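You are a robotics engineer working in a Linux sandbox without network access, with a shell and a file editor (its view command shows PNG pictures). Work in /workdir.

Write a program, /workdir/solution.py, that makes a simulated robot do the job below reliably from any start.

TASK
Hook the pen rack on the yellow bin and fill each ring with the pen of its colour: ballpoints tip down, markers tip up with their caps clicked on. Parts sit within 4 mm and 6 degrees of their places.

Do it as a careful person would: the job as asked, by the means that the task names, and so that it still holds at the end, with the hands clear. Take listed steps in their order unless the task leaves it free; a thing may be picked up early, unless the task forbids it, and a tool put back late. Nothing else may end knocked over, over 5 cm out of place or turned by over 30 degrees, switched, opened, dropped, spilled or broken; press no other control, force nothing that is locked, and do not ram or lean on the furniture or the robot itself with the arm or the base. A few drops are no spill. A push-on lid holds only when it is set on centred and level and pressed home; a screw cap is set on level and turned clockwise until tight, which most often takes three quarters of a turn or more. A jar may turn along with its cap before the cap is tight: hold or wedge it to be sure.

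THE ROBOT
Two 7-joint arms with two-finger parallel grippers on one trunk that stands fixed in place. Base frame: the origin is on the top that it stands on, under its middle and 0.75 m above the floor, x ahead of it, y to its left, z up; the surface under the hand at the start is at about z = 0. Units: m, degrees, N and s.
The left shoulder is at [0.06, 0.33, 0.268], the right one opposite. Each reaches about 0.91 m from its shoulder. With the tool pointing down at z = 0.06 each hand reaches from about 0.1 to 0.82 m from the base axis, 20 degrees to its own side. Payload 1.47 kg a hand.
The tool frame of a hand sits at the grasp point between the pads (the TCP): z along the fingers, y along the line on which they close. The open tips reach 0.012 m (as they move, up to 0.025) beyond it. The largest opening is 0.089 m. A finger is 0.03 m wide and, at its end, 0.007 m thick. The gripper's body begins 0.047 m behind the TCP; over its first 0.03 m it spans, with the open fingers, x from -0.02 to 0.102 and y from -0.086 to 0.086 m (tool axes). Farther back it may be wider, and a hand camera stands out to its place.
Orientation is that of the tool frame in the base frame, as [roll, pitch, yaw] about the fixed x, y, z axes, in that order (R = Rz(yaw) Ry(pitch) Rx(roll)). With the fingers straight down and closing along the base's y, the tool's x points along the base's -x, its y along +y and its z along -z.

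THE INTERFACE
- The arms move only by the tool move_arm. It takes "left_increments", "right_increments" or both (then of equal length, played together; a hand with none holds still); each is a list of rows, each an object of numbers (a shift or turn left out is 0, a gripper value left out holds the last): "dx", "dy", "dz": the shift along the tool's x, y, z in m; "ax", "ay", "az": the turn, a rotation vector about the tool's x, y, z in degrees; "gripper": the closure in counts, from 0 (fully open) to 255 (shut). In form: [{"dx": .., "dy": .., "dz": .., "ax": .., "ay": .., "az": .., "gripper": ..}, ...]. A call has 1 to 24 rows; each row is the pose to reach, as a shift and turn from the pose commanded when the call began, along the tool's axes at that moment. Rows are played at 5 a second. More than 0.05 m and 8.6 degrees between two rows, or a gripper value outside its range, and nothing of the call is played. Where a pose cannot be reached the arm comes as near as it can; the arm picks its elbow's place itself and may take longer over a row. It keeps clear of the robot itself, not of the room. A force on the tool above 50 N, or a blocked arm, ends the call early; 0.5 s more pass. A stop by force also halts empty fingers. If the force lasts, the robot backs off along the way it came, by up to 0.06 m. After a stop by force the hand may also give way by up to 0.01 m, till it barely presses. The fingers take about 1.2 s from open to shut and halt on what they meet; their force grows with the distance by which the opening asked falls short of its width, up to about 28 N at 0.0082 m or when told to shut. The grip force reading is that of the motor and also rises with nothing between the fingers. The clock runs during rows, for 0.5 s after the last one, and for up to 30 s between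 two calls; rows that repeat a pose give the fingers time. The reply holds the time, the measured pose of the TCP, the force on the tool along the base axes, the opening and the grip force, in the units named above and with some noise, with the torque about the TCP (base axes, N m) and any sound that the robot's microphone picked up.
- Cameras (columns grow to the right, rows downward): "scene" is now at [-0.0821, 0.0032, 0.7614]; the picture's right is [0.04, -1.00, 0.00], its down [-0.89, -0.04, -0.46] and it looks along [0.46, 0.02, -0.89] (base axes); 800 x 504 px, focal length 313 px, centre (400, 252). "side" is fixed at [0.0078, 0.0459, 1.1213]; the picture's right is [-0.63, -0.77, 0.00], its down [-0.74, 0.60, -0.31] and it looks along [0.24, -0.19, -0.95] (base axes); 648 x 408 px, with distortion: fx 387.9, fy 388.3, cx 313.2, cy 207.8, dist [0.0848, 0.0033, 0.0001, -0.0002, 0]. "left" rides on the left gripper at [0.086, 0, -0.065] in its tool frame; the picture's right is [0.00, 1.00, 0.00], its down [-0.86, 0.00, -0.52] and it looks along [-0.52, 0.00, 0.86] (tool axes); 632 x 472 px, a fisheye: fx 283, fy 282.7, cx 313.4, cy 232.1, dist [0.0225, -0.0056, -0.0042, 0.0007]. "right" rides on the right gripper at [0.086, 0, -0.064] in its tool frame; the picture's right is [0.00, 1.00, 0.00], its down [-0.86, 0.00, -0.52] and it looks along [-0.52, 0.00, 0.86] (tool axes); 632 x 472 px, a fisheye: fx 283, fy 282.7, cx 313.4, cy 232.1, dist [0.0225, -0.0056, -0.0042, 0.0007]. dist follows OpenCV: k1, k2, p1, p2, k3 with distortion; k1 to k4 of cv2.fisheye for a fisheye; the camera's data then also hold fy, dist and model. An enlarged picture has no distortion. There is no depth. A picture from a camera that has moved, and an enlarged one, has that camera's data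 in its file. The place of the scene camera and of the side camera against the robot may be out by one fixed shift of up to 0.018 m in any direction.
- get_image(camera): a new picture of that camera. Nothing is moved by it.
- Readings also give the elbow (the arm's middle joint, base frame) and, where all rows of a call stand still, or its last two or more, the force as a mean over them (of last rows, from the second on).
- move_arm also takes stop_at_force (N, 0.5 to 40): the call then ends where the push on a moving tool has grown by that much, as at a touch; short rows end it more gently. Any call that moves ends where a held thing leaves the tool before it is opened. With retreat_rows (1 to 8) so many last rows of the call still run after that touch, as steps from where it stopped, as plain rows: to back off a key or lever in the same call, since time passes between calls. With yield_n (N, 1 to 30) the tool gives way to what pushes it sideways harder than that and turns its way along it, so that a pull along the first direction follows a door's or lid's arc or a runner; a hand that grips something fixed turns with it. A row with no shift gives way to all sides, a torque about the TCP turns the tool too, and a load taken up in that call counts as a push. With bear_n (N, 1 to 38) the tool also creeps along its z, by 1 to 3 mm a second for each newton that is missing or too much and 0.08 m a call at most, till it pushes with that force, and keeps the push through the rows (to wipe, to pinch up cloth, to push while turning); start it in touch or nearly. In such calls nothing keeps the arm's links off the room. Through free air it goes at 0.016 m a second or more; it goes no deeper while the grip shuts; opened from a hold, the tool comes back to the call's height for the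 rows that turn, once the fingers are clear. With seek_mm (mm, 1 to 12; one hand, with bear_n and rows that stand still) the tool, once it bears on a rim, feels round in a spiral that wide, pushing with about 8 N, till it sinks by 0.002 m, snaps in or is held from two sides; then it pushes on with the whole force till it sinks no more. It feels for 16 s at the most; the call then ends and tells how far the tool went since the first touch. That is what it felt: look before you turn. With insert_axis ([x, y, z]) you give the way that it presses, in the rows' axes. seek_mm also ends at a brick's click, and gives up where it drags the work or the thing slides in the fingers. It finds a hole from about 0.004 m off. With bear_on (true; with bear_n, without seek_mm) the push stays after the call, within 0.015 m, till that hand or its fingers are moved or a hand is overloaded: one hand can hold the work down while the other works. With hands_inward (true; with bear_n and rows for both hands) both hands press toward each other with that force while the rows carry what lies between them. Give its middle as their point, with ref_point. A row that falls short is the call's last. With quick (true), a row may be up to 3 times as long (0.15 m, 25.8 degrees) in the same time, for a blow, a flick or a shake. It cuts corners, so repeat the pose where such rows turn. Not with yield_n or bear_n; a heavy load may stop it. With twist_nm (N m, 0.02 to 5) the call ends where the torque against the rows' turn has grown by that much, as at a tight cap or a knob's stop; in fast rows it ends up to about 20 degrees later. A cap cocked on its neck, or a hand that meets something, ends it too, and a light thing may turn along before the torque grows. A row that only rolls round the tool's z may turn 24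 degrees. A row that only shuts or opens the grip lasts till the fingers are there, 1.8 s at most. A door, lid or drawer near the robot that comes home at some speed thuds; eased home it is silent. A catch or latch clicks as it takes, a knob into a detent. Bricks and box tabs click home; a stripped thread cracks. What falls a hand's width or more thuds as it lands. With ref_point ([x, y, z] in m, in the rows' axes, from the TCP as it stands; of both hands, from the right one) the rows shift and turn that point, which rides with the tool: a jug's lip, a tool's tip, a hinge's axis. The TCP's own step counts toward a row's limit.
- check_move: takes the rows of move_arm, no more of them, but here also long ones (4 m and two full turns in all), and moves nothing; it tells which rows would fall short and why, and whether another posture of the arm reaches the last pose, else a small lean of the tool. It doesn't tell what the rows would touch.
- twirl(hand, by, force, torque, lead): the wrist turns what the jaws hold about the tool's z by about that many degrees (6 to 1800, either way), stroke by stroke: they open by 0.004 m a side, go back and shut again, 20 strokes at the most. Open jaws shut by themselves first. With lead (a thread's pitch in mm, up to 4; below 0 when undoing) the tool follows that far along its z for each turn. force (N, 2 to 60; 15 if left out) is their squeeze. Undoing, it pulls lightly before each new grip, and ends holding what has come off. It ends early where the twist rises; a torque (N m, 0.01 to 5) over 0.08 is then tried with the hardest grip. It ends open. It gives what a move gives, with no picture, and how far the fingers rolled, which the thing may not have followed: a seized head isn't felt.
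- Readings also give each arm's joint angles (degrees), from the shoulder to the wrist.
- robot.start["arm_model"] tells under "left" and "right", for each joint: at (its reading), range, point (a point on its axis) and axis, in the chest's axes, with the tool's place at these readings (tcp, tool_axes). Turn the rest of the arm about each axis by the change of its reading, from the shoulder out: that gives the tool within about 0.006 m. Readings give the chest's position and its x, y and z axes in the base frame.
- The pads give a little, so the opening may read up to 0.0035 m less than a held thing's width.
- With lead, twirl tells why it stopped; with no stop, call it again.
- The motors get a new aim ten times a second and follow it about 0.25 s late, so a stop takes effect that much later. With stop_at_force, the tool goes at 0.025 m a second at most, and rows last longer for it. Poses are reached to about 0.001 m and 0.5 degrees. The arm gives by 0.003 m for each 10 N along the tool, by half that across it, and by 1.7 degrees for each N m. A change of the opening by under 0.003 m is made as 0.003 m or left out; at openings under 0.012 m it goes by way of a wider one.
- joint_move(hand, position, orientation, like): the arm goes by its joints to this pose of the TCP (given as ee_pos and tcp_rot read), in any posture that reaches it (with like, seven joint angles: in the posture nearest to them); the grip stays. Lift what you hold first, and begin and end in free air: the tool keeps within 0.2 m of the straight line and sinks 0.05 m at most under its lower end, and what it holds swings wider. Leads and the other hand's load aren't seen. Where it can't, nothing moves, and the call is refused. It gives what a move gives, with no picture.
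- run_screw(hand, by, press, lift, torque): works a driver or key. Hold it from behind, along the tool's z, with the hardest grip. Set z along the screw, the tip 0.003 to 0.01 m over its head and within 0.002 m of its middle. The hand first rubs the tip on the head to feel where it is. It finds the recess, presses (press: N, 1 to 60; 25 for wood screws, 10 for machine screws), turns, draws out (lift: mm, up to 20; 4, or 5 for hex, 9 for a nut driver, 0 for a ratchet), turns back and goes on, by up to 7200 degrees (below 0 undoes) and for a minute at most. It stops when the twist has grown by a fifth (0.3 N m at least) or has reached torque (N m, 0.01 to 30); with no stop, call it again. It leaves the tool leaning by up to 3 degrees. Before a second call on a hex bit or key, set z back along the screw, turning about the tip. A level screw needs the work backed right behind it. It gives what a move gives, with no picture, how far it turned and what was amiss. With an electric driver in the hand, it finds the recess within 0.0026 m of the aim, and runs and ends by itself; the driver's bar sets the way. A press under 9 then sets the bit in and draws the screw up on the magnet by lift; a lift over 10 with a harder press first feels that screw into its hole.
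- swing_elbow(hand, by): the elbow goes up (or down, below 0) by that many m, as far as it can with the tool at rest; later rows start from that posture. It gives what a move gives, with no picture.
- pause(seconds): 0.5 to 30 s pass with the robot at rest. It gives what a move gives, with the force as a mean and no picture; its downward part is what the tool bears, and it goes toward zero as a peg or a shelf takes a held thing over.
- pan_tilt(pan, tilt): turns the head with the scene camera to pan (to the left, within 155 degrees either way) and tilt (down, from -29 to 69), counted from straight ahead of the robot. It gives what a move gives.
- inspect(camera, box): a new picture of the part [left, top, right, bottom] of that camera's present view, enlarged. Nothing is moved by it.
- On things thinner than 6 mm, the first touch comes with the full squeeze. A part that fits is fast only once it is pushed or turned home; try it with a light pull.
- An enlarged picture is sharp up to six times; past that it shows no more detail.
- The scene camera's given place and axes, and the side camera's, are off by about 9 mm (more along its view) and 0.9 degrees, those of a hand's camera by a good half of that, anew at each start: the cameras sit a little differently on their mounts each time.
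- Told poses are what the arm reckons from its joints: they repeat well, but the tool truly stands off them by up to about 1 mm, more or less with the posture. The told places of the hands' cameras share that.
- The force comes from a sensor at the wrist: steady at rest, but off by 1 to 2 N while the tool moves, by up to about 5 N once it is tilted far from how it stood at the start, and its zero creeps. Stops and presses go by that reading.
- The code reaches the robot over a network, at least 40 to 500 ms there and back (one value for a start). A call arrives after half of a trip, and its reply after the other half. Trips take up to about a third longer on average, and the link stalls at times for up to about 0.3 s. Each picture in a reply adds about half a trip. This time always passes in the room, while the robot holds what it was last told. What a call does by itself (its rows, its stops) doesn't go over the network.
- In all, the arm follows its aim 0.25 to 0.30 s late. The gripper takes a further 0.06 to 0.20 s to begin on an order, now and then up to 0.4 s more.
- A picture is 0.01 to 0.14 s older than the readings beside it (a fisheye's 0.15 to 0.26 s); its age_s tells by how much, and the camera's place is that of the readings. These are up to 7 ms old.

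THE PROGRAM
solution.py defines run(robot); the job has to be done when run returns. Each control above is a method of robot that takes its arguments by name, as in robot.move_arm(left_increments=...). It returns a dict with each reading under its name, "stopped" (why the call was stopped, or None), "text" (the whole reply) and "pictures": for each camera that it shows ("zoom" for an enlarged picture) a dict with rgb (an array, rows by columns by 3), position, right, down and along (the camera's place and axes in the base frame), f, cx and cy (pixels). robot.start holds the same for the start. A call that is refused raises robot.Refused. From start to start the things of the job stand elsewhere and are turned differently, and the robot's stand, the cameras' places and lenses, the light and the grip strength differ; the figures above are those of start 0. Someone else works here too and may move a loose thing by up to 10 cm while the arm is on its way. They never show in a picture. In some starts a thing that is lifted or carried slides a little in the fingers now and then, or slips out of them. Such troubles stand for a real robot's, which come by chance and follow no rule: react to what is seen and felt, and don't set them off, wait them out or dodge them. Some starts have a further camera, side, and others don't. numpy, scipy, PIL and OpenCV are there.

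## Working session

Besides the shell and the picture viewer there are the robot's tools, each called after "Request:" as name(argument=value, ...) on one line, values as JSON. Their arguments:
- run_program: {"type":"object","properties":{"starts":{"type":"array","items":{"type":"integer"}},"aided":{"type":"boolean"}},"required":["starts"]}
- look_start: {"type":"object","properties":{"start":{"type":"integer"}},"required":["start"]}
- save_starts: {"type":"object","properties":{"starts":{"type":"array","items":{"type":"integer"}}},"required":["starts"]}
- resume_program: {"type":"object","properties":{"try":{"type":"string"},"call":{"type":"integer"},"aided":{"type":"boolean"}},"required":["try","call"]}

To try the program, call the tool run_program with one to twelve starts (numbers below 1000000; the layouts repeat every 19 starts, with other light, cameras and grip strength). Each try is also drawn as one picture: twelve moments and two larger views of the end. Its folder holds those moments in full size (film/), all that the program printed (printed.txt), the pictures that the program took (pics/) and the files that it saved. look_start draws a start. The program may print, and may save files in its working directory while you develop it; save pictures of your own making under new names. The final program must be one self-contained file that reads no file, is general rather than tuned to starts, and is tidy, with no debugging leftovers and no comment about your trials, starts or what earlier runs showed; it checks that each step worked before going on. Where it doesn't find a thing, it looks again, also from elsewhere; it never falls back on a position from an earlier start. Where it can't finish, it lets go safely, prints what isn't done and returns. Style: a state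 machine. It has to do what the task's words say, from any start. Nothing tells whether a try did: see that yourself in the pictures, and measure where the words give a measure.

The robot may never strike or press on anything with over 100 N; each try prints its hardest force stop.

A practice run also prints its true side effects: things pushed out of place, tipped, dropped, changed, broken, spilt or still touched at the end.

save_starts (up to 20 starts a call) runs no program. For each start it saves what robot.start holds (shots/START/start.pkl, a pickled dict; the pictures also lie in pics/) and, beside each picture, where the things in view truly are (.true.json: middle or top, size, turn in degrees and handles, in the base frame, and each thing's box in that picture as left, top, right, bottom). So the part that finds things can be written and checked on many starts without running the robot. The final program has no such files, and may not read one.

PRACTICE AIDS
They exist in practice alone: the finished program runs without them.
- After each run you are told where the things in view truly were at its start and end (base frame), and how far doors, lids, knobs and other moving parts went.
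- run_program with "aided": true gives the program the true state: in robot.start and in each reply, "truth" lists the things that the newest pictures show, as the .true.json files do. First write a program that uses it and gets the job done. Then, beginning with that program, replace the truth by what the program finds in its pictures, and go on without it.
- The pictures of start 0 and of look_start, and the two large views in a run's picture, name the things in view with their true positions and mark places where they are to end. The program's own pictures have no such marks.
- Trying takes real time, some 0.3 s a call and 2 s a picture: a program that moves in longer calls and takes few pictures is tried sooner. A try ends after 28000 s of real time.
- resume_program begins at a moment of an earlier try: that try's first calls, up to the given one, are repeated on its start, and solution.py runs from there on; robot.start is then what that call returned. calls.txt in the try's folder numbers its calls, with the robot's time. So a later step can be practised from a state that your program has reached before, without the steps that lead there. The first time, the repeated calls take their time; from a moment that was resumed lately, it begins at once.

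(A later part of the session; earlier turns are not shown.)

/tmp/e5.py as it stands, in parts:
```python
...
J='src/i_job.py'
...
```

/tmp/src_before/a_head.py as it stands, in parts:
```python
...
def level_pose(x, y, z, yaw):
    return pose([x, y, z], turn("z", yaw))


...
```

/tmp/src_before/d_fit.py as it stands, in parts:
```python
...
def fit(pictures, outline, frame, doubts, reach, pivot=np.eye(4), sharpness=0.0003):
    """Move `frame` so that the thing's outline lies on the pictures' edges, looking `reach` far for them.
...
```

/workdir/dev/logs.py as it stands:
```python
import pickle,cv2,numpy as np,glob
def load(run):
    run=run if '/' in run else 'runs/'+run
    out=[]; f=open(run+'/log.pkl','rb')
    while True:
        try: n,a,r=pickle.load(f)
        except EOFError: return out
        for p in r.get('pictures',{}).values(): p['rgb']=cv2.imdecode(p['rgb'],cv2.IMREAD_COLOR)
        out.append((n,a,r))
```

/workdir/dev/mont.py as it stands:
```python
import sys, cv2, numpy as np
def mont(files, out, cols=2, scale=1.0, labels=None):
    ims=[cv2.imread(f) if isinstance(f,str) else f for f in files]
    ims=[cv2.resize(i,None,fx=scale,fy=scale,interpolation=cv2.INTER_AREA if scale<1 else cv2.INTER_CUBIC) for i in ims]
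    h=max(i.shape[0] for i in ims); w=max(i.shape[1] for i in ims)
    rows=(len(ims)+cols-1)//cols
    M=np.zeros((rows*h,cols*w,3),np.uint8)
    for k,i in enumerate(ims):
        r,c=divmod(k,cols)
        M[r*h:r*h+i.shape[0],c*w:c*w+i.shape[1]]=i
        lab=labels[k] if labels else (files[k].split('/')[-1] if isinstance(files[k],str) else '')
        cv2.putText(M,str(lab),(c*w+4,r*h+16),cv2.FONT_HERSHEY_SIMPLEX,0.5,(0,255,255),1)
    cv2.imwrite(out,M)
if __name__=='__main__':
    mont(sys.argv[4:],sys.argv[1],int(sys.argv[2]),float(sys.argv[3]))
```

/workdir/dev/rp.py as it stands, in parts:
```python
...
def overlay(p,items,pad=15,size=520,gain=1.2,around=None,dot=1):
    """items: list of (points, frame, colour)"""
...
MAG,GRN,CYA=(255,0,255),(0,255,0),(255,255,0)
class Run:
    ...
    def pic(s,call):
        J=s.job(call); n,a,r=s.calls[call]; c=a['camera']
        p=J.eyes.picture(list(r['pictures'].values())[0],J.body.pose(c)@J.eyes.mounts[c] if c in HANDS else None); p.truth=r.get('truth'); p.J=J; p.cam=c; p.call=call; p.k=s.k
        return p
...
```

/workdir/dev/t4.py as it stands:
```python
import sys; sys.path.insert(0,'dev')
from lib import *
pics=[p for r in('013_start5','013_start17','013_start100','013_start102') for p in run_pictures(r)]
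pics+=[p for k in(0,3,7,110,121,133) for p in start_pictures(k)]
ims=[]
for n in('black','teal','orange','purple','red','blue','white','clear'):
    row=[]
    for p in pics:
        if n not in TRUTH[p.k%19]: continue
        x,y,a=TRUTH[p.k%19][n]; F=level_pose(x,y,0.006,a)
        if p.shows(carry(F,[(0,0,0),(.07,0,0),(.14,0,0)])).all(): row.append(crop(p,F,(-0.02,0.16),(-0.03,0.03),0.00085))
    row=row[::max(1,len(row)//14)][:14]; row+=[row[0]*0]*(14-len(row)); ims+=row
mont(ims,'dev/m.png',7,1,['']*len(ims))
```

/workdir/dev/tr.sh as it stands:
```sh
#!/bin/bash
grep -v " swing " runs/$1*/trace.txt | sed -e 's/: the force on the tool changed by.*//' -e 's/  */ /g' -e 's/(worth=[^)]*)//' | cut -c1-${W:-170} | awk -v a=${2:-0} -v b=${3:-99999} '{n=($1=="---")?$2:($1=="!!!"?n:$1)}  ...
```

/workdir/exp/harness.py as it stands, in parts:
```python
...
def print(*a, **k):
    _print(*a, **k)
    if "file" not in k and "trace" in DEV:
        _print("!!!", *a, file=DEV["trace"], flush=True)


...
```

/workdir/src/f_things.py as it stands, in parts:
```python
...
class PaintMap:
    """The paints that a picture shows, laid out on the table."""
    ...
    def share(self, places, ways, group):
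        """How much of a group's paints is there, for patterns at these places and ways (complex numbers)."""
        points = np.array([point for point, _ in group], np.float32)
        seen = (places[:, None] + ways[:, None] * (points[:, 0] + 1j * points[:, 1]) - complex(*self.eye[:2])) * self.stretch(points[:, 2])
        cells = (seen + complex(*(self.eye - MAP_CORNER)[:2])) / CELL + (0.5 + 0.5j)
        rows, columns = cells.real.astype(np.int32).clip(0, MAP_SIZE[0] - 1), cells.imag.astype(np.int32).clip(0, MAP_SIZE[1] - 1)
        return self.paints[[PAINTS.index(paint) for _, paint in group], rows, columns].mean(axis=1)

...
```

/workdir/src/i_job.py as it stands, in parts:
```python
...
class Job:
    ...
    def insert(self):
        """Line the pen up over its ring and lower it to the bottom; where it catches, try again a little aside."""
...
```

```bash
cd /workdir; cat src/f_things.py; sed -n 1,200p dev/rp.py | head -70
```

```text
# ---------------------------------------------------------------- the things of the job

# Each paint's hue, how far off it may seem, and the saturations from which it begins to count and counts in full.
HUES = {"red": (2, 11, 0.35, 0.7), "orange": (32, 10, 0.3, 0.6), "yellow": (55, 11, 0.6, 1.0), "green": (107, 16, 0.15, 0.3),
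        "teal": (180, 11, 0.42, 0.65), "blue": (-135, 14, 0.25, 0.5), "purple": (-83, 22, 0.15, 0.35)}
PAINTS = [*HUES, "white", "black"]

# How a thing looks when it rests on the table. `rest` is its pose in a level frame on the table. `wanted` and
# `unwanted` are groups of (point in that frame, paint); the first wanted point is the one that is searched for.
Pattern = namedtuple("Pattern", "rest wanted unwanted")


def circle(middle, radius, count):
    return np.array([np.r_[middle + radius * heading(angle), heading(angle + 90)] for angle in np.arange(count) * 360 / count])


def polyline(corners, spacing):
    return strokes(list(zip(corners, corners[1:])), spacing)


class Bin:
    """Origin on the table under its middle, x toward its low front."""
    name = "bin"
    middle = np.array([0, 0, 0.055])
    half = np.array([0.119, 0.0805])
    rounding = 0
    rims = [[(0.1198, -0.076, 0.0555), (0.1198, 0.076, 0.0555)], [(0.115, 0.0805, 0.06), (0.085, 0.0805, 0.1085), (-0.1, 0.0805, 0.1085)],
            [(-0.119, 0.076, 0.1085), (-0.119, -0.076, 0.1085)], [(-0.1, -0.0805, 0.1085), (0.085, -0.0805, 0.1085), (0.115, -0.0805, 0.06)]]
    foot = [(0.088, -0.075, 0), (0.088, 0.075, 0), (-0.102, 0.075, 0), (-0.102, -0.075, 0), (0.088, -0.075, 0)]
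    boxes = [((-0.119, -0.08, 0.09), (-0.098, 0.08, 0.11)), ((-0.103, -0.076, 0), (-0.098, 0.076, 0.09)), ((0.088, -0.079, 0), (0.118, 0.079, 0.056)),
             ((-0.103, -0.075, 0), (0.105, -0.07, 0.09)), ((-0.103, 0.07, 0), (0.105, 0.075, 0.09)),
             ((-0.103, -0.081, 0.09), (0.092, -0.07, 0.11)), ((-0.103, 0.07, 0.09), (0.092, 0.081, 0.11))]

    def __init__(self):
        self.walls = [(polyline(rim, 0.003), polyline(self.foot[side:side + 2], 0.003)) for side, rim in enumerate(self.rims)]
        rim = np.vstack([rim[::7, :3] for rim, _ in self.walls])
        inside = [((0.03, 0, 0.1), "yellow")] + [(point * [0.93, 0.88, 1], "yellow") for point in rim]
        self.patterns = [Pattern(np.eye(4), [inside], [[(point * [1.1, 1.15, 1], "yellow") for point in rim]])]

    def outline(self, eye):
        """Of each wall, the rim or the foot: whichever stands out against the table."""
        return np.vstack([foot if np.cross(foot[0, 3:], rim[len(rim) // 2, :3] - foot[0, :3]) @ (eye - foot[0, :3]) > 0 else rim
                          for rim, foot in self.walls])


class Rack:
    """Origin on its plate under the middle of its tab, x toward the ballpoints' row."""
    name = sort = "rack"
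    middle = np.array([-0.0095, 0, 0])
    alike_ends = False
    rounding = 0
    width = 0.0075
    height = 0.046
    depth = 0.042
    seat = pose([-0.0555, 0, 0.114])
    holes = {colour: np.array([row, (place - 1.5) * 0.035, 0.0]) for row, colours in
             ((-0.0303, "black orange purple teal"), (0.0303, "red white blue clear")) for place, colour in enumerate(colours.split())}
    boxes = [((-0.068, -0.083, -0.046), (0.049, 0.083, 0.0)), ((-0.004, -0.023, 0), (0.004, 0.023, 0.03))]
    surround = np.array(list(itertools.product((-0.055, 0.052), (-0.078, 0.078), (0,))))
    tab = np.array([(0, y, z, 0.008) for y in (-0.016, -0.005, 0.005, 0.016) for z in (0.009, 0.022)])
    balls = np.array([(x, y, -0.028, 0.02) for x in (-0.045, -0.01, 0.025) for y in (-0.058, -0.02, 0.02, 0.058)]
                     + [(x, y, -0.004, 0.015) for x in np.linspace(-0.06, 0.041, 6) for y in np.linspace(-0.075, 0.075, 8)])

    def __init__(self):
        radii = {colour: (0.0096, 0.016) if hole[0] < 0 else (0.0065, 0.0128) for colour, hole in self.holes.items()}
        self.edges = np.vstack([circle(self.holes[colour], radius, 24) for colour in radii for radius in radii[colour]])
        self.rings = {colour: [(point, colour) for point in circle(self.holes[colour], np.mean(radii[colour]), 6)[:, :3]] for colour in radii}
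        self.patterns = [self.resting(UP * height) for height in (self.height, self.seat[2, 3])]

    def resting(self, top):
        """The rings' paints have to be there, and not between the rows."""
        wanted = [[(point + top, paint) for colour in colours.split() for point, paint in self.rings[colour]]
                  for colours in ("red orange", "teal blue purple", "black white")]
        return Pattern(pose(top), wanted, [[(self.holes[colour] * [0, 1, 0] + top, colour) for colour in ("red", "teal", "orange", "blue")]])

    def outline(self, eye):
        return self.edges


class Round:
    """A pen or a cap. Origin at the end that goes down, x along it.

    `profile` lists (place, radius) along it, `stripes` (end, paint), `marks` the places
    where an edge runs round it, and `clip` is a line beside it, all in mm."""

    def __init__(self, sort, name, profile, stripes, marks, clip=None):
        self.sort, self.name, self.profile = sort, name, np.array(profile) / 1000
        self.length, self.radius = self.profile[-1, 0], self.profile[:, 1].max()
        self.middle = np.array([self.length / 2, 0, 0])
        self.width = 2 * self.radius_at(self.length / 2)
        ends = np.array([0] + [end for end, _ in stripes]) / 1000
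        self.marks, self.alike_ends = np.array(marks) / 1000, stripes[0][1] == stripes[-1][1]
        self.stripes = [[((place, 0, 0), paint) for place in np.linspace(start + 0.004, end - 0.004, max(2, round((end - start) / 0.01)))]
                        for start, end, (_, paint) in zip(ends, ends[1:], stripes) if paint]
        self.boxes, self.rounding = [((0.003, 0, 0), (self.length - 0.003, 0, 0))], self.radius + 0.0005
        places = np.linspace(self.radius, self.length - self.radius, math.ceil(self.length / self.radius / 1.3))
        self.balls = np.array([(place, 0, 0, self.radius) for place in places])
        self.surround = np.array(list(itertools.product((-0.008, self.length + 0.008), *[(-self.radius - 0.003, self.radius + 0.003)] * 2)))
        lines = [[(*one, 0), (*other, 0)] for one, other in zip(self.profile, self.profile[1:]) if other[0] - one[0] > 0.003]
        self.sides = strokes(lines + ([] if clip is None else [np.array(clip) / 1000]), 0.002)
        self.patterns = [self.resting(pose(UP * self.radius), 0.007)]

    def radius_at(self, place):
        return np.interp(place, *self.profile.T)

    def resting(self, rest, beyond):
        """Its stripes' paints have to be there, and to stop at both flanks and both ends."""
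        wanted = [[(carry(rest, point), paint) for point, paint in stripe] for stripe in self.stripes]
        unwanted = [[(point + [0, side * (self.radius + 0.007), 0], paint) for stripe in wanted for point, paint in stripe] for side in (-1, 1)]
        unwanted.append([(carry(rest, (place, 0, 0)) + [way * steps * beyond, 0, 0], stripe[0][1]) for steps in (1, 1.5, 2)
                         for place, way, stripe in ((0, -1, wanted[0]), (self.length, 1, wanted[-1]))])
        wanted.sort(key=lambda stripe: (stripe[0][1] == "white" and self.name != "white", -len(stripe)))
        return Pattern(rest, wanted, unwanted)

    def outline(self, eye):
        distance = np.linalg.norm(eye[1:])
        toward = np.r_[0, eye[1:]] / distance
        aside = np.cross([1, 0, 0], toward)
        edges = []
        for side in (-aside, aside):
            radii = self.sides[:, 1:2]
            points = self.sides[:, :1] * [1, 0, 0] + radii * side / np.sqrt(np.maximum(0.1, 1 - (radii / distance) ** 2))
            edges.append(np.c_[points, self.sides[:, 3:4] * [1, 0, 0] + self.sides[:, 4:5] * side])
        for mark in self.marks:
            end_on = (mark == self.marks[0] and eye[0] < 0) or (mark == self.marks[-1] and eye[0] > self.length)
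            facing, angles = -toward if end_on else toward, np.linspace(-0.9, 0.9, 9)[:, None]
            points = [mark, 0, 0] + self.radius_at(mark) * (np.cos(angles) * facing + np.sin(angles) * aside)
            edges.append(np.c_[points, np.cos(angles) * aside - np.sin(angles) * facing])
        return np.vstack(edges)


def make_things():
    barrel = [(0, 7.0), (2, 7.5), (18, 7.5), (18.1, 8.5), (102, 8.5)]
    capped = barrel + [(102.1, 8.75), (136, 8.75), (143.5, 7.5)]
    bare = barrel + [(102.1, 6.5), (118, 6.5), (128, 3.5), (128.1, 2.4), (136, 1.2)]
    slim = [(0, 1.3), (16, 4.5), (16.1, 5.2), (50, 5.2), (50.1, 4.75), (130, 4.75), (130.1, 2.75), (139, 2.75)]
    clip = [(88, 8, 0), (124, 8, 0)]
    things = [Rack(),
              Round("marker", "black", capped, [(19, "black"), (62, "white"), (143, "black")], (0, 19.5, 61.5, 143)),
              Round("marker", "teal", capped, [(82, "teal"), (102, "white"), (143, "teal")], (2, 82.5, 101.7, 143.3)),
              *[Round("marker", colour, bare, [(82, colour), (128, "white")], (2, 82.5, 101.7, 128.3, 136)) for colour in ("orange", "purple")],
              *[Round("cap", f"{colour} cap", [(0, 8.75), (34, 8.75), (42, 7.5)], [(42, colour)], (0, 42)) for colour in ("orange", "purple")],
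              Round("ballpoint", "red", slim, [(66, "red"), (88, "white"), (139, "red")], (0, 66, 88, 129.5, 139), clip),
              Round("ballpoint", "white", slim, [(130, "white"), (139, "green")], (0, 130, 139), clip),
              Round("ballpoint", "blue", slim, [(66, "blue"), (88, "white"), (139, "blue")], (0, 67.5, 86, 129.5, 139), clip),
              Round("ballpoint", "clear", slim, [(16, None), (50, "black"), (139, "white")], (0, 16, 50.3, 129.7, 138.7), clip)]
    for cap in things[5:7]:
        cap.patterns.insert(0, cap.resting(pose([0, 0, 0], turn("y", -90)), 0.014))
    return {thing.name: thing for thing in [Bin(), *things]}


# ---------------------------------------------------------------- finding things by their paint

CELL = 0.002
MAP_CORNER = np.array([-0.4, -1.0, 0.006])
MAP_SIZE = (700, 1000)
Sighting = namedtuple("Sighting", "worth match grain pose")


def ramp(values, low, high):
    return np.clip((values - low) / (high - low), 0, 1)


def paints_in(colours, lighter):
    """How much of each paint there is in logarithmic colours that are so much lighter than what lies around them."""
    red, green, blue = np.moveaxis(colours, -1, 0)
    warm, leafy = red - (green + blue) / 2, (green - blue) * 0.866
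    hues, saturation = np.degrees(np.arctan2(leafy, warm)), np.hypot(warm, leafy)
    shares = [ramp(saturation, weak, strong) * ramp(np.abs(wrap(hues - hue)), off + 6, off) for hue, off, weak, strong in HUES.values()]
    grey = ramp(saturation, 0.5, 0.3)
    return np.array(shares + [ramp(lighter, 0.03, 0.25) * grey * (1 - shares[PAINTS.index("purple")]), ramp(lighter, -0.2, -0.5) * grey])


def paint_share(picture, place, marks):
    """How much of their hues a picture shows at those marks (point on a thing, paint) that are in sight."""
    points = carry(place, [point for point, paint in marks if paint in HUES])
    hues = [PAINTS.index(paint) for _, paint in marks if paint in HUES]
    shares = paints_in(picture.log_colours(points[None]), np.zeros((1, len(points))))[hues, 0, range(len(points))]
    shown = picture.shows(points)
    return shares[shown].sum() / max(3, shown.sum())


class PaintMap:
    """The paints that a picture shows, laid out on the table."""

    def __init__(self, picture):
        self.picture, self.eye = picture, picture.eye
        points = MAP_CORNER + CELL * np.moveaxis(np.mgrid[:MAP_SIZE[0], :MAP_SIZE[1], :1][..., 0], 0, -1)
        colours = picture.log_colours(points)
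        light = colours.mean(axis=2)
        around = cv2.medianBlur(((light - 2.5) * 80).clip(0, 255).astype(np.uint8), 31) / np.float32(80) + 2.5
        shown = np.kron(picture.shows(points[2::5, 2::5]), np.ones((5, 5), bool)) & picture.frames(points)
        shown[[0, -1]], shown[:, [0, -1]] = False, False
        self.paints = paints_in(colours, light - around) * shown

    def grain(self, point):
        """The length on the table that one pixel covers there."""
        return ((point - self.eye) ** 2).sum(axis=-1) / self.eye[2] / self.picture.focal[0]

    def stretch(self, heights):
        """How much farther from the camera a point at this height appears on the map."""
        return (self.eye[2] - MAP_CORNER[2]) / np.maximum(0.01, self.eye[2] - heights)

    def share(self, places, ways, group):
        """How much of a group's paints is there, for patterns at these places and ways (complex numbers)."""
        points = np.array([point for point, _ in group], np.float32)
        seen = (places[:, None] + ways[:, None] * (points[:, 0] + 1j * points[:, 1]) - complex(*self.eye[:2])) * self.stretch(points[:, 2])
        cells = (seen + complex(*(self.eye - MAP_CORNER)[:2])) / CELL + (0.5 + 0.5j)
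        rows, columns = cells.real.astype(np.int32).clip(0, MAP_SIZE[0] - 1), cells.imag.astype(np.int32).clip(0, MAP_SIZE[1] - 1)
        return self.paints[[PAINTS.index(paint) for _, paint in group], rows, columns].mean(axis=1)

    def matches(self, pattern):
        """Places, ways and matches at which the pattern fits at all."""
        first, paint = pattern.wanted[0][0]
        cells = np.argwhere(self.paints[PAINTS.index(paint)] > 0.5)
        cells = cells[np.random.default_rng(0).permutation(len(cells))[:6000]]
        firsts = (self.eye[:2] + (MAP_CORNER[:2] + cells * CELL - self.eye[:2]) / self.stretch(first[2])) @ [1, 1j]
        ways = np.tile(np.exp(1j * np.radians(np.arange(0, 360, 4))), len(cells)).astype(np.complex64)
        places = (np.repeat(firsts, 90) - ways * complex(*first[:2])).astype(np.complex64)
        promising = self.share(places, ways, pattern.wanted[0][::math.ceil(len(pattern.wanted[0]) / 5)]) > 0.45
        places, ways = places[promising], ways[promising]
        matches = np.ones(len(places))
        for group in pattern.wanted:
            matches *= ((self.share(places, ways, group) + 0.1) / 1.1) ** (1 / len(pattern.wanted))
            places, ways, matches = (values[matches > 0.4] for values in (places, ways, matches))
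        return places, ways, matches - np.max([self.share(places, ways, group) for group in pattern.unwanted], axis=0)

    def search(self, thing):
        """Where the thing may rest: the best few matches of its patterns, each worth less if seen from afar."""
        sightings = []
        for pattern in thing.patterns:
            places, ways, matches = self.matches(pattern)
            middles = places + ways * complex(*carry(pattern.rest, thing.middle)[:2])
            for _ in range(3):
                if matches.max(initial=0) < 0.35:
                    break
                around = np.abs(middles - middles[matches.argmax()]) < 0.04
                alike = np.flatnonzero(around & (matches > matches.max() - 0.02))
                best = alike[np.abs(middles[alike] - middles[alike].mean()).argmin()]
                found = level_pose(places[best].real, places[best].imag, 0, np.angle(ways[best], deg=True)) @ pattern.rest
                grain = self.grain(carry(found, thing.middle))
                sightings.append(Sighting(matches[best] * (1.1 - min(0.9, 80 * grain)), matches[best], grain, found))
                matches[around] = 0
        return sorted(sightings, key=lambda sighting: -sighting.worth)
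import sys,glob; sys.path.insert(0,'dev')
from lib import *
_h=open('exp/harness.py').read(); exec(_h[:_h.index('def trace(')])
def overlay(p,items,pad=15,size=520,gain=1.2,around=None,dot=1):
    """items: list of (points, frame, colour)"""
    pxs=[(p.project(carry(F,pts[:,:3])),p.shows(carry(F,pts[:,:3])),c) for pts,F,c in items]
    al=np.vstack([q[p.frames(carry(F,pts[:,:3]))] for (q,_,_),(pts,F,c) in zip(pxs,items)]) if around is None else p.project(around)
    if around is False or not len(al): al=np.array([[0,0],[2000,2000]])
    lo=np.maximum(al.min(0)-pad,0).astype(int); hi=np.minimum(al.max(0)+pad,p.data['rgb'].shape[1::-1]).astype(int)
    im=bright(p.data['rgb'][lo[1]:hi[1],lo[0]:hi[0]],gain,0.8); s=size/max(im.shape[:2]); im=cv2.resize(im,None,fx=s,fy=s,interpolation=cv2.INTER_CUBIC)
    for px,sh,c in pxs:
        for q,v in zip(px,sh): cv2.circle(im,tuple(np.rint(((q-lo+0.5)*s-0.5)*8).astype(int).clip(-30000,30000)),int(dot*8),c if v else (90,90,90),-1,cv2.LINE_AA,3)
    return im
MAG,GRN,CYA=(255,0,255),(0,255,0),(255,255,0)
class Run:
    def __init__(s,name):
        s.name=os.path.basename(glob.glob(f'runs/{name}*')[0]); s.k=int(s.name.split('start')[-1].split('_')[0]); s.L=load(s.name); s.start=s.L[0][2]
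        s.calls={r.get('n',-1):(n,a,r) for n,a,r in s.L}; s.S=[]; f=open(f'runs/{s.name}/states.pkl','rb')
        s.mounts=None
        while True:
            try: s.S.append(pickle.load(f))
            except EOFError: break
    def recal(s):
        st=pickle.load(open(f'shots/{s.k}/start.pkl','rb')) if s.start['pictures']['left']['rgb'].max()==0 else s.start; E=Eyes(None)
        for h in HANDS: E.calibrate(h,st['pictures'][h])
        s.mounts=E.mounts; return s
    def reading(s,call):
        while 'left_ee_pos' not in s.calls.get(call,(0,0,{}))[2]: call-=1
        return s.calls[call][2]
    def job(s,call,after=False):
        st=[x for x in s.S if x[0]>=call][0] if after else [x for x in s.S if x[0]<call or x is s.S[0]][-1]
        J=Job(Fake(s.start)); restore(J,st[2]); J.body.reading=s.reading(call); J.state=st[1]
        if s.mounts: J.eyes.mounts=s.mounts
        return J
    def pic(s,call):
        J=s.job(call); n,a,r=s.calls[call]; c=a['camera']
        p=J.eyes.picture(list(r['pictures'].values())[0],J.body.pose(c)@J.eyes.mounts[c] if c in HANDS else None); p.truth=r.get('truth'); p.J=J; p.cam=c; p.call=call; p.k=s.k
        return p
    def pics(s,state=None,name=None):
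        out=[]
        for c,(n,a,r) in s.calls.items():
            if n in('get_image','inspect') and r.get('pictures'):
                st=[x for x in s.S if x[0]<c or x is s.S[0]][-1]; th=st[2]['job']['thing']
                if (state is None or st[1] in state.split()) and (name is None or (th and th[1] in name.split(','))): out.append(c)
        return out
def outl(p,thing,F): return thing.outline(carry(inverse(F),p.eye))
```

```bash
cd /workdir; cat > /tmp/a1.py <<'E'
import sys; sys.path.insert(0,'/workdir/dev')
from rp import *
R=Run('035_start214')
ims=[]
for c in (439,441):
    if c not in R.calls or R.calls[c][0] not in('get_image','inspect'): print(c,R.calls[c][0]); continue
    p=R.pic(c); J=p.J; th=J.things['clear']; F=level_pose(0.0895,0.5814,0.0053,76.4)
    ims.append(overlay(p,[(th.surround,F,MAG)],pad=50,size=450))
    pm=PaintMap(p); pat=th.patterns[0]
    pl=np.array([complex(*F[:2,3])]); w=np.array([np.exp(1j*np.radians(76.4))])
    print(c,[round(float(pm.share(pl,w,g)[0]),2) for g in pat.wanted],[round(float(pm.share(pl,w,g)[0]),2) for g in pat.unwanted],[g[0][1] for g in pat.wanted], fit([p],th.outline,F,(0.003,0.003,0,0,0,3),0.005)[1])
print([ (c,R.calls[c][0]) for c in range(436,446)])
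cv2.imwrite('/tmp/a.png',np.hstack([cv2.copyMakeBorder(i,0,450-i.shape[0],0,0,0) for i in ims])[...,::-1])
E
timeout 200 python3 /tmp/a1.py; cat dev/lib.py | head -40
```

```text
439 [1.0, 0.11] [0.0, 0.04, 0.01] ['black', 'white'] 0.6666666666666666
441 pause
[(436, 'joint_move'), (437, 'joint_move'), (438, 'pause'), (439, 'get_image'), (440, 'joint_move'), (441, 'pause'), (442, 'get_image'), (443, 'joint_move'), (444, 'joint_move'), (445, 'pause')]
import sys,pickle,os; sys.path.insert(0,'dev')
exec(''.join(open(f).read() for f in sorted(__import__('glob').glob('src/*.py'))))
from cam import bright
from mont import mont
from logs import load
def trace(*a): pass
TRUTH=pickle.load(open('dev/truth.pkl','rb'))
class Fake:
    def __init__(s,start): s.start=start
def start_pictures(k,cams=('scene','left','right')):
    s=pickle.load(open(f'shots/{k}/start.pkl','rb')); b=Body(Fake(s)); E=Eyes(b); out=[]
    for c in cams:
        if c in HANDS: E.calibrate(c,s['pictures'][c])
        out.append(Picture(s['pictures'][c],b.pose(c)@E.mounts[c] if c in HANDS else None,E.blinds())); out[-1].cam=c; out[-1].k=k
    return out
def run_pictures(run):
    L=load(run); b=Body(Fake(L[0][2])); E=Eyes(b); out=[]
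    for h in HANDS: E.calibrate(h,L[0][2]['pictures'][h])
    for i,(n,a,r) in enumerate(L):
        if 'left_ee_pos' in r: b.reading=r
        if n in('get_image','inspect'):
            c=a['camera']; p=Picture(list(r['pictures'].values())[0],b.pose(c)@E.mounts[c] if c in HANDS else None,E.blinds())
            p.cam=c; p.k=int(run.split('start')[-1]); p.call=i; p.truth=r.get('truth'); p.reading=b.reading; p.tool=b.pose(c) if c in HANDS else None; out.append(p)
    return out
def crop(p,F,xr,yr,res=0.0007,gain=1.3):
    x=np.arange(*xr,res); y=np.arange(*yr,res)[::-1]; X=np.stack(np.broadcast_arrays(x[None],y[:,None],0.),-1)
    return bright(255*p.sample(carry(F,X))**(1/GAMMA),gain,0.8)
```

View /tmp/a.png

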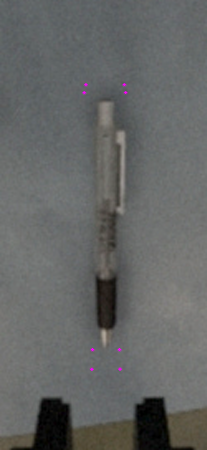

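```bash
cd /workdir; cat > /tmp/a2.py <<'E'
import cv2,numpy as np,glob
ims=[]
for r in sorted(glob.glob('runs/03[345]_start*')):
    f=sorted(glob.glob(r+'/film/*'))[0]; im=cv2.imread(f); im=cv2.resize(im,(256,160),interpolation=cv2.INTER_AREA)
    cv2.putText(im,r[-3:],(3,14),0,0.5,(0,255,255),1); ims.append(im)
while len(ims)%5: ims.append(ims[0]*0)
cv2.imwrite('/tmp/a.png',np.vstack([np.hstack(ims[i:i+5]) for i in range(0,len(ims),5)]))
E
python3 /tmp/a2.py
```

```text
(no output)
```

View /tmp/a.png

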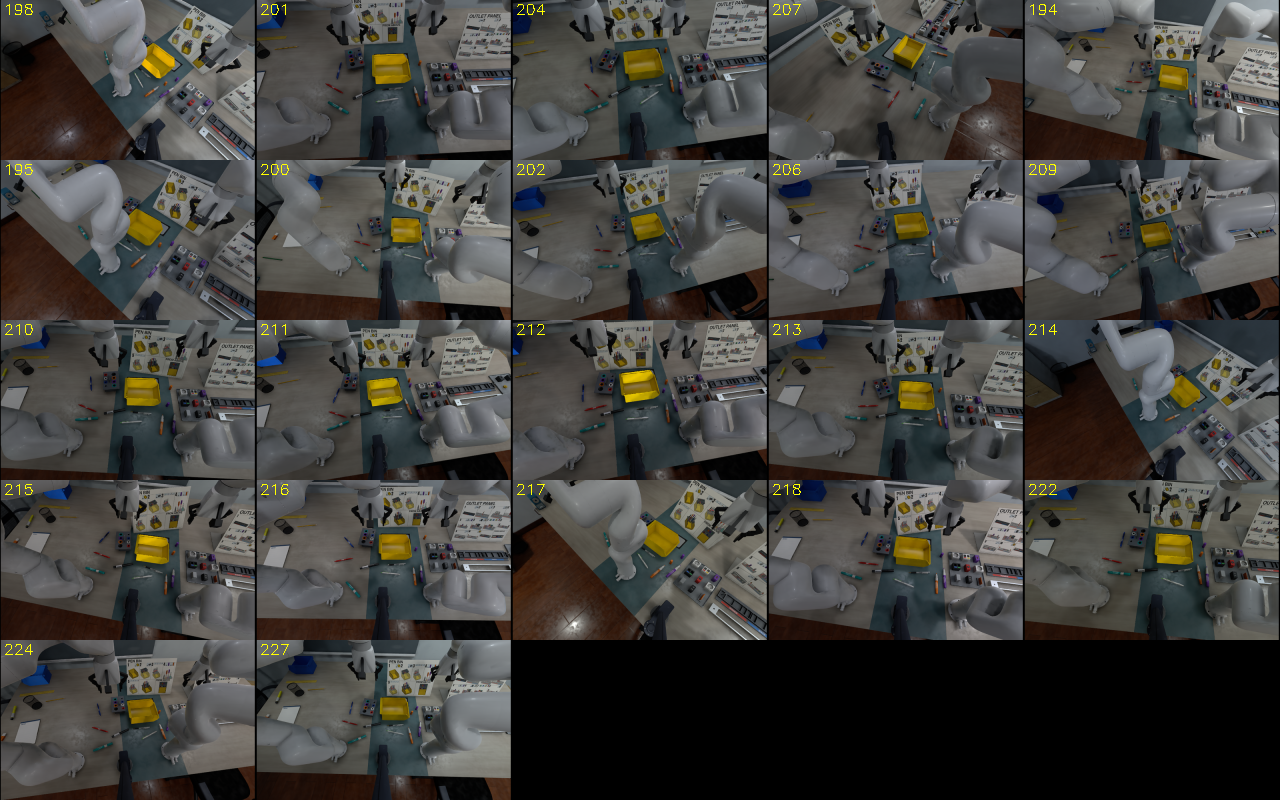

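```bash
cd /workdir; sed -n 66,112p runs/035_start212/trace.txt | cut -c1-200 | sed -e 's/: the force on the tool changed by.*//' -e 's/  */ /g'; echo; sed -n 410,472p runs/035_start212/trace.txt | cut -c1-200 | sed -e 's/: the force on the tool changed by.*//' -e 's/  */ /g' | grep -v " route"
```

```text
 61 stopped stopped in row 6 (right hand)
 61 touch 0.0000
--- 63 t=106 real=176 lift black right
--- 64 t=108 real=179 bring black right
 64 deliveries [(cost=0.8721 hand=right choice=-209.6749) (cost=0.9297 hand=right choice=-59.6749) (cost=0.9945 hand=right choice=-89.6749)]
 64 route 0.0300 2
 65 swing right [ 2. -0. -2. 0. -0. -0. 0.] 109.8000
 66 swing right [ 5. 0. -5. -0. -0. 0. 0.] 111.0000
 67 swing right [ 1. 0. -1. -0. 0. -0. -0.] 112.2000
 68 refused [ 62. 15. 35. 115. -44. 102. 147.] [ 61. 31. 45. 106. -65. 123. 149.]
 69 refused [ 62. 15. 35. 115. -44. 102. 147.] [ 61. 31. 45. 106. -65. 123. 149.]
 70 swing right [ 1. -0. -1. -0. 0. -0. -0.] 113.3000
 71 swing right [ 2. -1. -2. 0. 1. -1. -0.] 114.3000
 72 refused [ 63. 25. 40. 109. -58. 115. 148.] [ 61. 31. 45. 106. -65. 123. 149.]
!!! black: joint_move was refused: it found no way there; nothing moved
--- 72 t=114 real=189 recover black right
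--- 73 t=116 real=190 bring black right
 73 deliveries [(cost=0.6161 hand=right choice=-209.6749) (cost=0.8433 hand=right choice=-59.6749) (cost=1.0115 hand=right choice=-89.6749)]
 73 route 0.0300 1
 74 refused [ 62. 19. 40. 106. -57. 119. 140.] [ 52. 38. 58. 105. -70. 131. 152.]
 75 refused [ 62. 19. 40. 106. -57. 119. 140.] [ 52. 38. 58. 105. -70. 131. 152.]
 76 refused [ 62. 19. 40. 106. -57. 119. 140.] [ 59. 25. 46. 106. -61. 123. 144.]
!!! black: joint_move was refused: it found no way there; nothing moved
--- 76 t=116 real=192 recover black right
--- 76 t=116 real=192 bring black right
 76 deliveries [(cost=0.5782 hand=right choice=-209.6749) (cost=0.8426 hand=right choice=-59.6749) (cost=0.8707 hand=right choice=-59.6749)]
 76 route 0.0300 1
 77 refused [ 62. 19. 40. 106. -57. 119. 140.] [ 55. 35. 54. 106. -68. 128. 151.]
 78 refused [ 62. 19. 40. 106. -57. 119. 140.] [ 55. 35. 54. 106. -68. 128. 151.]
 79 refused [ 62. 19. 40. 106. -57. 119. 140.] [ 60. 24. 45. 106. -61. 122. 144.]
!!! black: joint_move was refused: it found no way there; nothing moved
--- 79 t=116 real=193 recover black right
--- 79 t=116 real=193 bring black right
 79 deliveries [(cost=0.5786 hand=right choice=-209.6749) (cost=0.9374 hand=right choice=-59.6749) (cost=0.9611 hand=right choice=-59.6749)]
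 79 route 0.0300 1
 80 refused [ 62. 19. 40. 106. -57. 119. 140.] [ 54. 36. 54. 106. -69. 128. 151.]
 81 refused [ 62. 19. 40. 106. -57. 119. 140.] [ 54. 36. 54. 106. -69. 128. 151.]
 82 refused [ 62. 19. 40. 106. -57. 119. 140.] [ 60. 24. 45. 106. -61. 122. 144.]
!!! black: joint_move was refused: it found no way there; nothing moved
--- 82 t=116 real=195 recover black right
--- 82 t=116 real=195 bring black right
 82 deliveries [(cost=0.6749 hand=right choice=-209.6749) (cost=0.8554 hand=right choice=-59.6749) (cost=1.1255 hand=right choice=-209.6749)]
 82 route 0.0300 1
 83 swing right [ 0. -0. -1. 0. 0. -0. -0.] 119.1000
--- 83 t=119 real=197 insert black right
 85 rack <[380.8 -27.6 114. ] rv[ 0. 0. -89.5] yaw-89.5> 0.9712 0.9139
 85 hold <[-1.9 0. 1.9] rv[ 0. -0.1 0.2] yaw0.2> [0.7848 0.8452 0.8387]

 351 touch 0.0001
--- 353 t=501 real=748 lift blue right
--- 354 t=503 real=750 bring blue right
 354 deliveries [(cost=0.5105 hand=right choice=-74.5177) (cost=0.5520 hand=right choice=-74.5177) (cost=0.5691 hand=right choice=-89.5177)]
 355 swing right [-0. 0. 0. 0. -0. 0. 0.] 505.0000
 356 swing right [-0. 0. 0. 0. -0. 0. -0.] 506.4000
 357 swing right [-1. 0. 2. 0. -0. -0. 0.] 508.4000
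 358 swing right [-2. 0. 2. -0. -0. -0. -0.] 509.7000
--- 358 t=510 real=760 insert blue right
 360 rack <[378.6 -25.8 114. ] rv[ 0. 0. -89.7] yaw-89.7> 0.7500 0.8667
 360 hold <[-0.2 -0. -0.3] rv[0.1 0.2 0.3] yaw0.3> [0.6985 0.7250 0.7222]
!!! blue: the right hand stopped 6 mm and 1 degrees short
--- 363 t=514 real=768 recover blue right
--- 364 t=516 real=771 bring blue right
 364 deliveries [(cost=0.1838 hand=right choice=-89.6807) (cost=0.3276 hand=right choice=-89.6807) (cost=0.3799 hand=right choice=-59.6807)]
 365 swing right [ 1. -0. -1. 0. 0. -0. -0.] 516.9000
--- 365 t=517 real=772 insert blue right
 367 rack <[378.9 -25.6 114. ] rv[ 0. 0. -89.7] yaw-89.7> 0.6683 0.9231
 367 hold <[ 3.5 0.1 -0.7] rv[ 0. -2.3 0.1] yaw0.1> [0.5980 0.7172 0.6800]
!!! blue: the right hand stopped 8 mm and 1 degrees short
--- 370 t=522 real=783 recover blue right
--- 371 t=524 real=785 bring blue right
 371 deliveries [(cost=0.8860 hand=right choice=-104.6644) (cost=0.9925 hand=right choice=-104.6644) (cost=1.3009 hand=right choice=-89.6644)]
 372 swing right [ 1. 0. -1. -0. -0. -1. 0.] 525.2000
--- 372 t=525 real=788 insert blue right
 374 rack <[378.7 -25.8 114. ] rv[ 0. 0. -89.6] yaw-89.6> 0.6786 0.7692
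 374 hold <[ 1.4 -0.1 -0.2] rv[ 0.1 -1.2 0.1] yaw0.1> [0.6816 0.7050 0.7000]
!!! blue: the right hand stopped 9 mm and 1 degrees short
--- 377 t=530 real=797 recover blue right
--- 378 t=531 real=800 bring blue right
 378 deliveries [(cost=1.4307 hand=right choice=-89.4979) (cost=1.9966 hand=right choice=-104.4979) (cost=2.0955 hand=right choice=-104.4979)]
 379 swing right [ 8. 0. -8. -0. -0. -0. 0.] 532.8000
--- 379 t=533 real=802 insert blue right
 381 rack <[378.9 -25.3 114. ] rv[ 0. 0. -89.7] yaw-89.7> 0.6573 0.9231
 381 hold <[-0.2 0. -0.3] rv[-0. -1.3 -0.2] yaw-0.2> [0.6800 0.6751 0.7035]
!!! blue: the right hand stopped 8 mm and 1 degrees short
--- 384 t=537 real=814 recover blue right
--- 385 t=539 real=817 bring blue right
 385 deliveries [(cost=2.0792 hand=right choice=-104.6507) (cost=2.3010 hand=right choice=-104.6507) (cost=2.4068 hand=right choice=-89.6507)]
 386 swing right [ 2. 0. -2. 0. -0. -1. 0.] 540.2000
--- 386 t=540 real=819 insert blue right
 388 rack <[379.1 -25.4 114. ] rv[ 0. 0. -89.6] yaw-89.6> 0.6410 0.8462
 388 hold <[3.2 0. 0.3] rv[-0. -2. -0.1] yaw-0.1> [0.6212 0.7186 0.7150]
!!! blue: the right hand stopped 7 mm and 1 degrees short
--- 391 t=545 real=827 recover blue right
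--- 392 t=546 real=830 bring blue right
 392 deliveries [(cost=2.6701 hand=right choice=-89.5893) (cost=2.7789 hand=right choice=-89.5893) (cost=3.3555 hand=right choice=-104.5893)]
 393 swing right [ 1. -0. -1. 0. 0. 0. -0.] 548.6000
--- 393 t=549 real=834 insert blue right
 395 rack <[378.8 -25.2 114. ] rv[ 0. 0. -89.7] yaw-89.7> 0.6636 0.8854
 395 hold <[3.7 0.1 0.3] rv[ 0. -1.8 0.2] yaw0.2> [0.6517 0.7426 0.7327]
 398 stopped stopped in row 1 (right hand): the held thing left the tool; the commanded pose is now the measured one
 400 rack <[379.1 -25.7 114. ] rv[ 0. 0. -89.5] yaw-89.5> 0.7937 1.0000
 403 stopped stopped in row 12 (right hand)
!!! blue: it is not in the fingers
--- 403 t=560 real=854 recover blue right
--- 405 t=563 real=858 relocate blue right
```

```bash
cd /workdir; cat src/b_arm.py; cat dev/ins.py; cat /tmp/t4.py
```

```text
# ---------------------------------------------------------------- the arms' shape and kinematics

def row_of_balls(start, end, radius, count):
    return [(*point, radius) for point in np.linspace(start, end, count)]


# Balls (x, y, z, radius) that fill each link of the right arm, from its shoulder, with all joints at zero.
# The left arm is its mirror image.
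LINK_BALLS = {
    0: row_of_balls((0, 0, -0.25), (0, 0, -0.1), 0.068, 5),
    1: [(0, 0, -0.05, 0.052), (0, 0, 0, 0.052), (0, 0.04, 0, 0.052)],
    2: [(0, 0.092, 0, 0.054), (0, 0.1, 0.06, 0.048), (0, 0.07, 0.12, 0.05), (0, 0, 0.14, 0.052), (0, 0, 0.19, 0.048)],
    3: [(0.01, 0, 0.24, 0.048), (0.0525, 0, 0.293, 0.05), (0.0525, -0.04, 0.293, 0.048)],
    4: [(0.0525, -0.08, 0.293, 0.048), (0.015, -0.085, 0.335, 0.042), (-0.02, -0.05, 0.38, 0.044), (-0.025, 0, 0.42, 0.046)],
    5: [(-0.025, 0, 0.47, 0.044), (-0.025, 0.015, 0.52, 0.044), (-0.025, 0.045, 0.575, 0.04), (-0.025, 0.05, 0.6355, 0.046)],
    6: [(-0.025, -0.01, 0.6355, 0.046), (-0.065, -0.005, 0.6355, 0.044), (-0.101, 0, 0.635, 0.046), (-0.101, 0, 0.69, 0.046)],
}
# The gripper's body, its camera and its plug, in tool axes.
PALM_BALLS = ([(0, 0, -0.16, 0.046), (0.093, 0, -0.082, 0.021), (0.07, 0, -0.101, 0.011), (0.05, 0, -0.114, 0.011), (0.003, 0, -0.068, 0.024)]
              + [(x, side * y, z, radius) for side in (-1, 1) for x, y, z, radius in
                 ((0.003, 0.028, -0.068, 0.024), (-0.008, 0.039, -0.058, 0.012), (0.014, 0.039, -0.058, 0.012), (0, 0.02, -0.095, 0.031),
                  (0, 0.011, -0.125, 0.037), (-0.043, 0.008, -0.095, 0.016), (-0.043, 0.008, -0.11, 0.016))])
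# The mast that carries the head, in the base frame.
MAST_BALLS = np.array(row_of_balls((0, 0, 0.04), (-0.125, 0, 0.7), 0.025, 17) + row_of_balls((-0.07, 0, 0.08), (0.06, 0, 0.08), 0.028, 4)
                      + [(0, 0, 0.02, 0.045), (-0.1, 0, 0.77, 0.07)])
FULL_OPENING = 0.0888
CAMERA_MOUNT = pose([0.0864, 0.0, -0.0645], turn("y", -31.12) @ turn("z", 90))


def fingertip_reach(opening):
    """How far the tips stand beyond the TCP: the fingers swing on links."""
    return math.sqrt(0.055 ** 2 - (opening / 2 - 0.009) ** 2) - 0.030


def gripper_balls(opening):
    tip, half = fingertip_reach(opening), opening / 2
    balls = list(PALM_BALLS)
    for side in (-1, 1):
        balls += [(x, side * (half + 0.0035), tip - 0.004, 0.004) for x in (-0.011, 0, 0.011)]
        balls += [(x, side * (half + 0.007), tip - back, 0.008) for x in (-0.008, 0.008) for back in (0.017, 0.033)]
        balls += [(0, side * (half + 0.014), tip - 0.05, 0.014), (0, side * (half + 0.037), tip - 0.067, 0.013)]
    return np.array(balls)


class Chain:
    """One arm's kinematics, for many postures (rows of seven radians) at once."""

    def __init__(self, model, chest):
        self.axes = np.array([unit(axis) for axis in model["axis"]])
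        self.points = np.array(model["point"]) + chest
        self.known_at = np.radians(model["at"])
        self.low, self.high = (np.radians(model["range"]) + np.radians([6, -6])).T
        self.tool_then = pose(np.array(model["tcp"]) + chest, Rotation.from_matrix(np.array(model["tool_axes"]).T).as_matrix())
        self.shoulder = self.points[1]
        self.skew = np.array([np.cross(np.eye(3), axis) for axis in self.axes])
        upright = self.links(np.zeros((1, 7)))[0]
        self.ball_link = np.array([link for link, balls in LINK_BALLS.items() for _ in balls])
        balls = np.array([ball for balls in LINK_BALLS.values() for ball in balls]) * [1, np.sign(self.axes[0, 2]), 1, 1]
        self.ball_radii = balls[:, 3]
        self.ball_points = np.array([carry(inverse(upright[link]), self.shoulder + ball[:3]) for link, ball in zip(self.ball_link, balls)])

    def links(self, postures):
        """How each link has moved since the model's posture: an array of postures x 8 x 4 x 4."""
        angles = (postures - self.known_at)[:, :, None, None]
        spins = np.eye(3) + np.sin(angles) * self.skew + (1 - np.cos(angles)) * (self.skew @ self.skew)
        moves = np.tile(np.eye(4), (len(postures), 8, 1, 1))
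        moves[:, 1:, :3, :3] = spins
        moves[:, 1:, :3, 3] = self.points - np.einsum("njab,jb->nja", spins, self.points)
        for link in range(2, 8):
            moves[:, link] = moves[:, link - 1] @ moves[:, link]
        return moves

    def tool(self, postures):
        return self.links(postures)[:, 7] @ self.tool_then

    def balls(self, postures, tool_balls):
        """Middles (postures x balls x 3) and radii of the arm's balls, followed by those that ride on the tool."""
        moves = self.links(postures)
        own, tools = moves[:, self.ball_link], moves[:, 7] @ self.tool_then
        arm = np.einsum("nsab,sb->nsa", own[:, :, :3, :3], self.ball_points) + own[:, :, :3, 3]
        hand = np.einsum("nab,sb->nsa", tools[:, :3, :3], tool_balls[:, :3]) + tools[:, None, :3, 3]
        return np.concatenate([arm, hand], axis=1), np.r_[self.ball_radii, tool_balls[:, 3]]

    def slopes(self, moves):
        """The tool's shift and (scaled) turn for each joint's turn: postures x 7 x 6."""
        axes = np.einsum("njab,jb->nja", moves[:, :7, :3, :3], self.axes)
        points = np.einsum("njab,jb->nja", moves[:, :7, :3, :3], self.points) + moves[:, :7, :3, 3]
        tcp = (moves[:, 7] @ self.tool_then)[:, None, :3, 3]
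        return np.concatenate([np.cross(axes, tcp - points), 0.25 * axes], axis=2)

    def awkwardness(self, postures):
        """Zero for an easy posture; grows toward a joint's limit or a singular posture."""
        to_limit = np.minimum(postures - self.low, self.high - postures)
        weakest = np.linalg.svd(self.slopes(self.links(postures)), compute_uv=False)[:, -1]
        return (np.maximum(0, 1 - to_limit / 0.35) ** 2).sum(axis=1) + 3 * np.maximum(0, 1 - weakest / 0.07) ** 2

    def solve(self, targets, seeds, rounds=40):
        """Postures near the seeds that put the tool at the targets, and which of them do."""
        postures = np.clip(seeds, self.low, self.high)
        targets = np.broadcast_to(targets, (len(postures), 4, 4))
        solved = np.zeros(len(postures), bool)
        for _ in range(rounds):
            open_rows = np.flatnonzero(~solved)
            if not len(open_rows):
                break
            moves = self.links(postures[open_rows])
            tools, wanted = moves[:, 7] @ self.tool_then, targets[open_rows]
            twist = Rotation.from_matrix(wanted[:, :3, :3] @ tools[:, :3, :3].transpose(0, 2, 1)).as_rotvec()
            miss = np.c_[wanted[:, :3, 3] - tools[:, :3, 3], 0.25 * twist]
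            solved[open_rows] = np.linalg.norm(miss, axis=1) < 5e-4
            slopes = self.slopes(moves)
            step = (slopes @ np.linalg.solve(slopes.transpose(0, 2, 1) @ slopes + 4e-4 * np.eye(6), miss[:, :, None]))[:, :, 0]
            step /= np.maximum(1, np.abs(step).max(axis=1, keepdims=True) / 0.5)
            postures[open_rows] = np.clip(postures[open_rows] + step, self.low, self.high)
        return postures, solved
"""true hold of pens (dithered truth) against the believed one, and the true miss over the ring"""
import sys; sys.path.insert(0,'dev')
from rp import *
def true_rack(r):
    t=[t for t in r.get('truth') or [] if t['name']=='pen rack']
    return t and level_pose(*t[0]['centre'][:2],0.114,t[0]['yaw'])@pose([0.0095,0,0])
def inserts(R):
    for i,s in enumerate(R.S):
        if s[1]=='insert' and R.S[i+1][1]=='let_go':
            c0=[x[0] for x in R.S[:i] if x[1]=='lift'][-1]
            yield c0,s[0],R.S[i+1][0]
def true_mid(R,J,calls):
    """the pen's middle in the tool's frame"""
    out=[]
    for c in calls:
        n,a,r=R.calls[c]
        if 'left_ee_pos' not in r or not r.get('truth'): continue
        T=pose(r[J.hand+'_ee_pos'],turn('xyz',r[J.hand+'_tcp_rot']))
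        P=[carry(inverse(T),t['centre']) for t in r['truth'] if t['name'] in('ballpoint pen','chart marker','permanent marker')]
        P=[p for p in P if np.linalg.norm(p-carry(J.held,J.thing.middle))<0.02]
        if P: out.append(P[0])
    return np.array(out)
if __name__=='__main__':
  for name in sys.argv[1:]:
    R=Run(name)
    for c0,c1,c2 in inserts(R):
        J=R.job(c2,after=True)
        down=[c for c in range(c1,c2+1) if 'stop_at_force' in R.calls[c][1]][0]
        M=true_mid(R,J,range(c1,down)); m=carry(inverse(J.held),M.mean(0))
        Tr=true_rack(R.calls[down-1][2]); T=R.reading(down-1); T=pose(T[J.hand+'_ee_pos'],turn('xyz',T[J.hand+'_tcp_rot']))@J.held
        e=T[:3,:3].T@(carry(Tr,Rack.holes[J.thing.name])-J.hole())
        print(R.name,down,J.thing.name.ljust(7),J.hand[0],'true mid in believed frame',np.round(m*1000,1),'true hole - believed',np.round(e[1:]*1000,1),'miss',np.round((m-e)[1:]*1000,1),'CAUGHT' if down<c2 else '')
import sys; sys.path.insert(0,'dev')
from ins import *
R=Run(sys.argv[1]); a,b=int(sys.argv[2]),int(sys.argv[3]); J=R.job(a); h=J.hand; T0=None
for c in range(a,b):
    n,ar,r=R.calls[c]
    if 'left_ee_pos' not in r: continue
    T=pose(r[h+'_ee_pos'],turn('xyz',r[h+'_tcp_rot']))@J.held
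    tr={t['name']:t for t in r.get('truth') or []}; pen=[t for t in r['truth'] if t['name']==J.thing.name+' pen button']
    print(c,'S' if r['stopped'] else ' ',np.round(T[:3,3]*1000,1),'F',np.array(r[h+'_contact_force']),'M',np.array(r[h+'_moment']),tr['pen rack']['centre'],tr['pen rack']['yaw'],tr['pen rack'].get('tilt'),pen and (pen[0]['centre'],np.round(np.degrees(pen[0]['axis'][:2]),1)))
```

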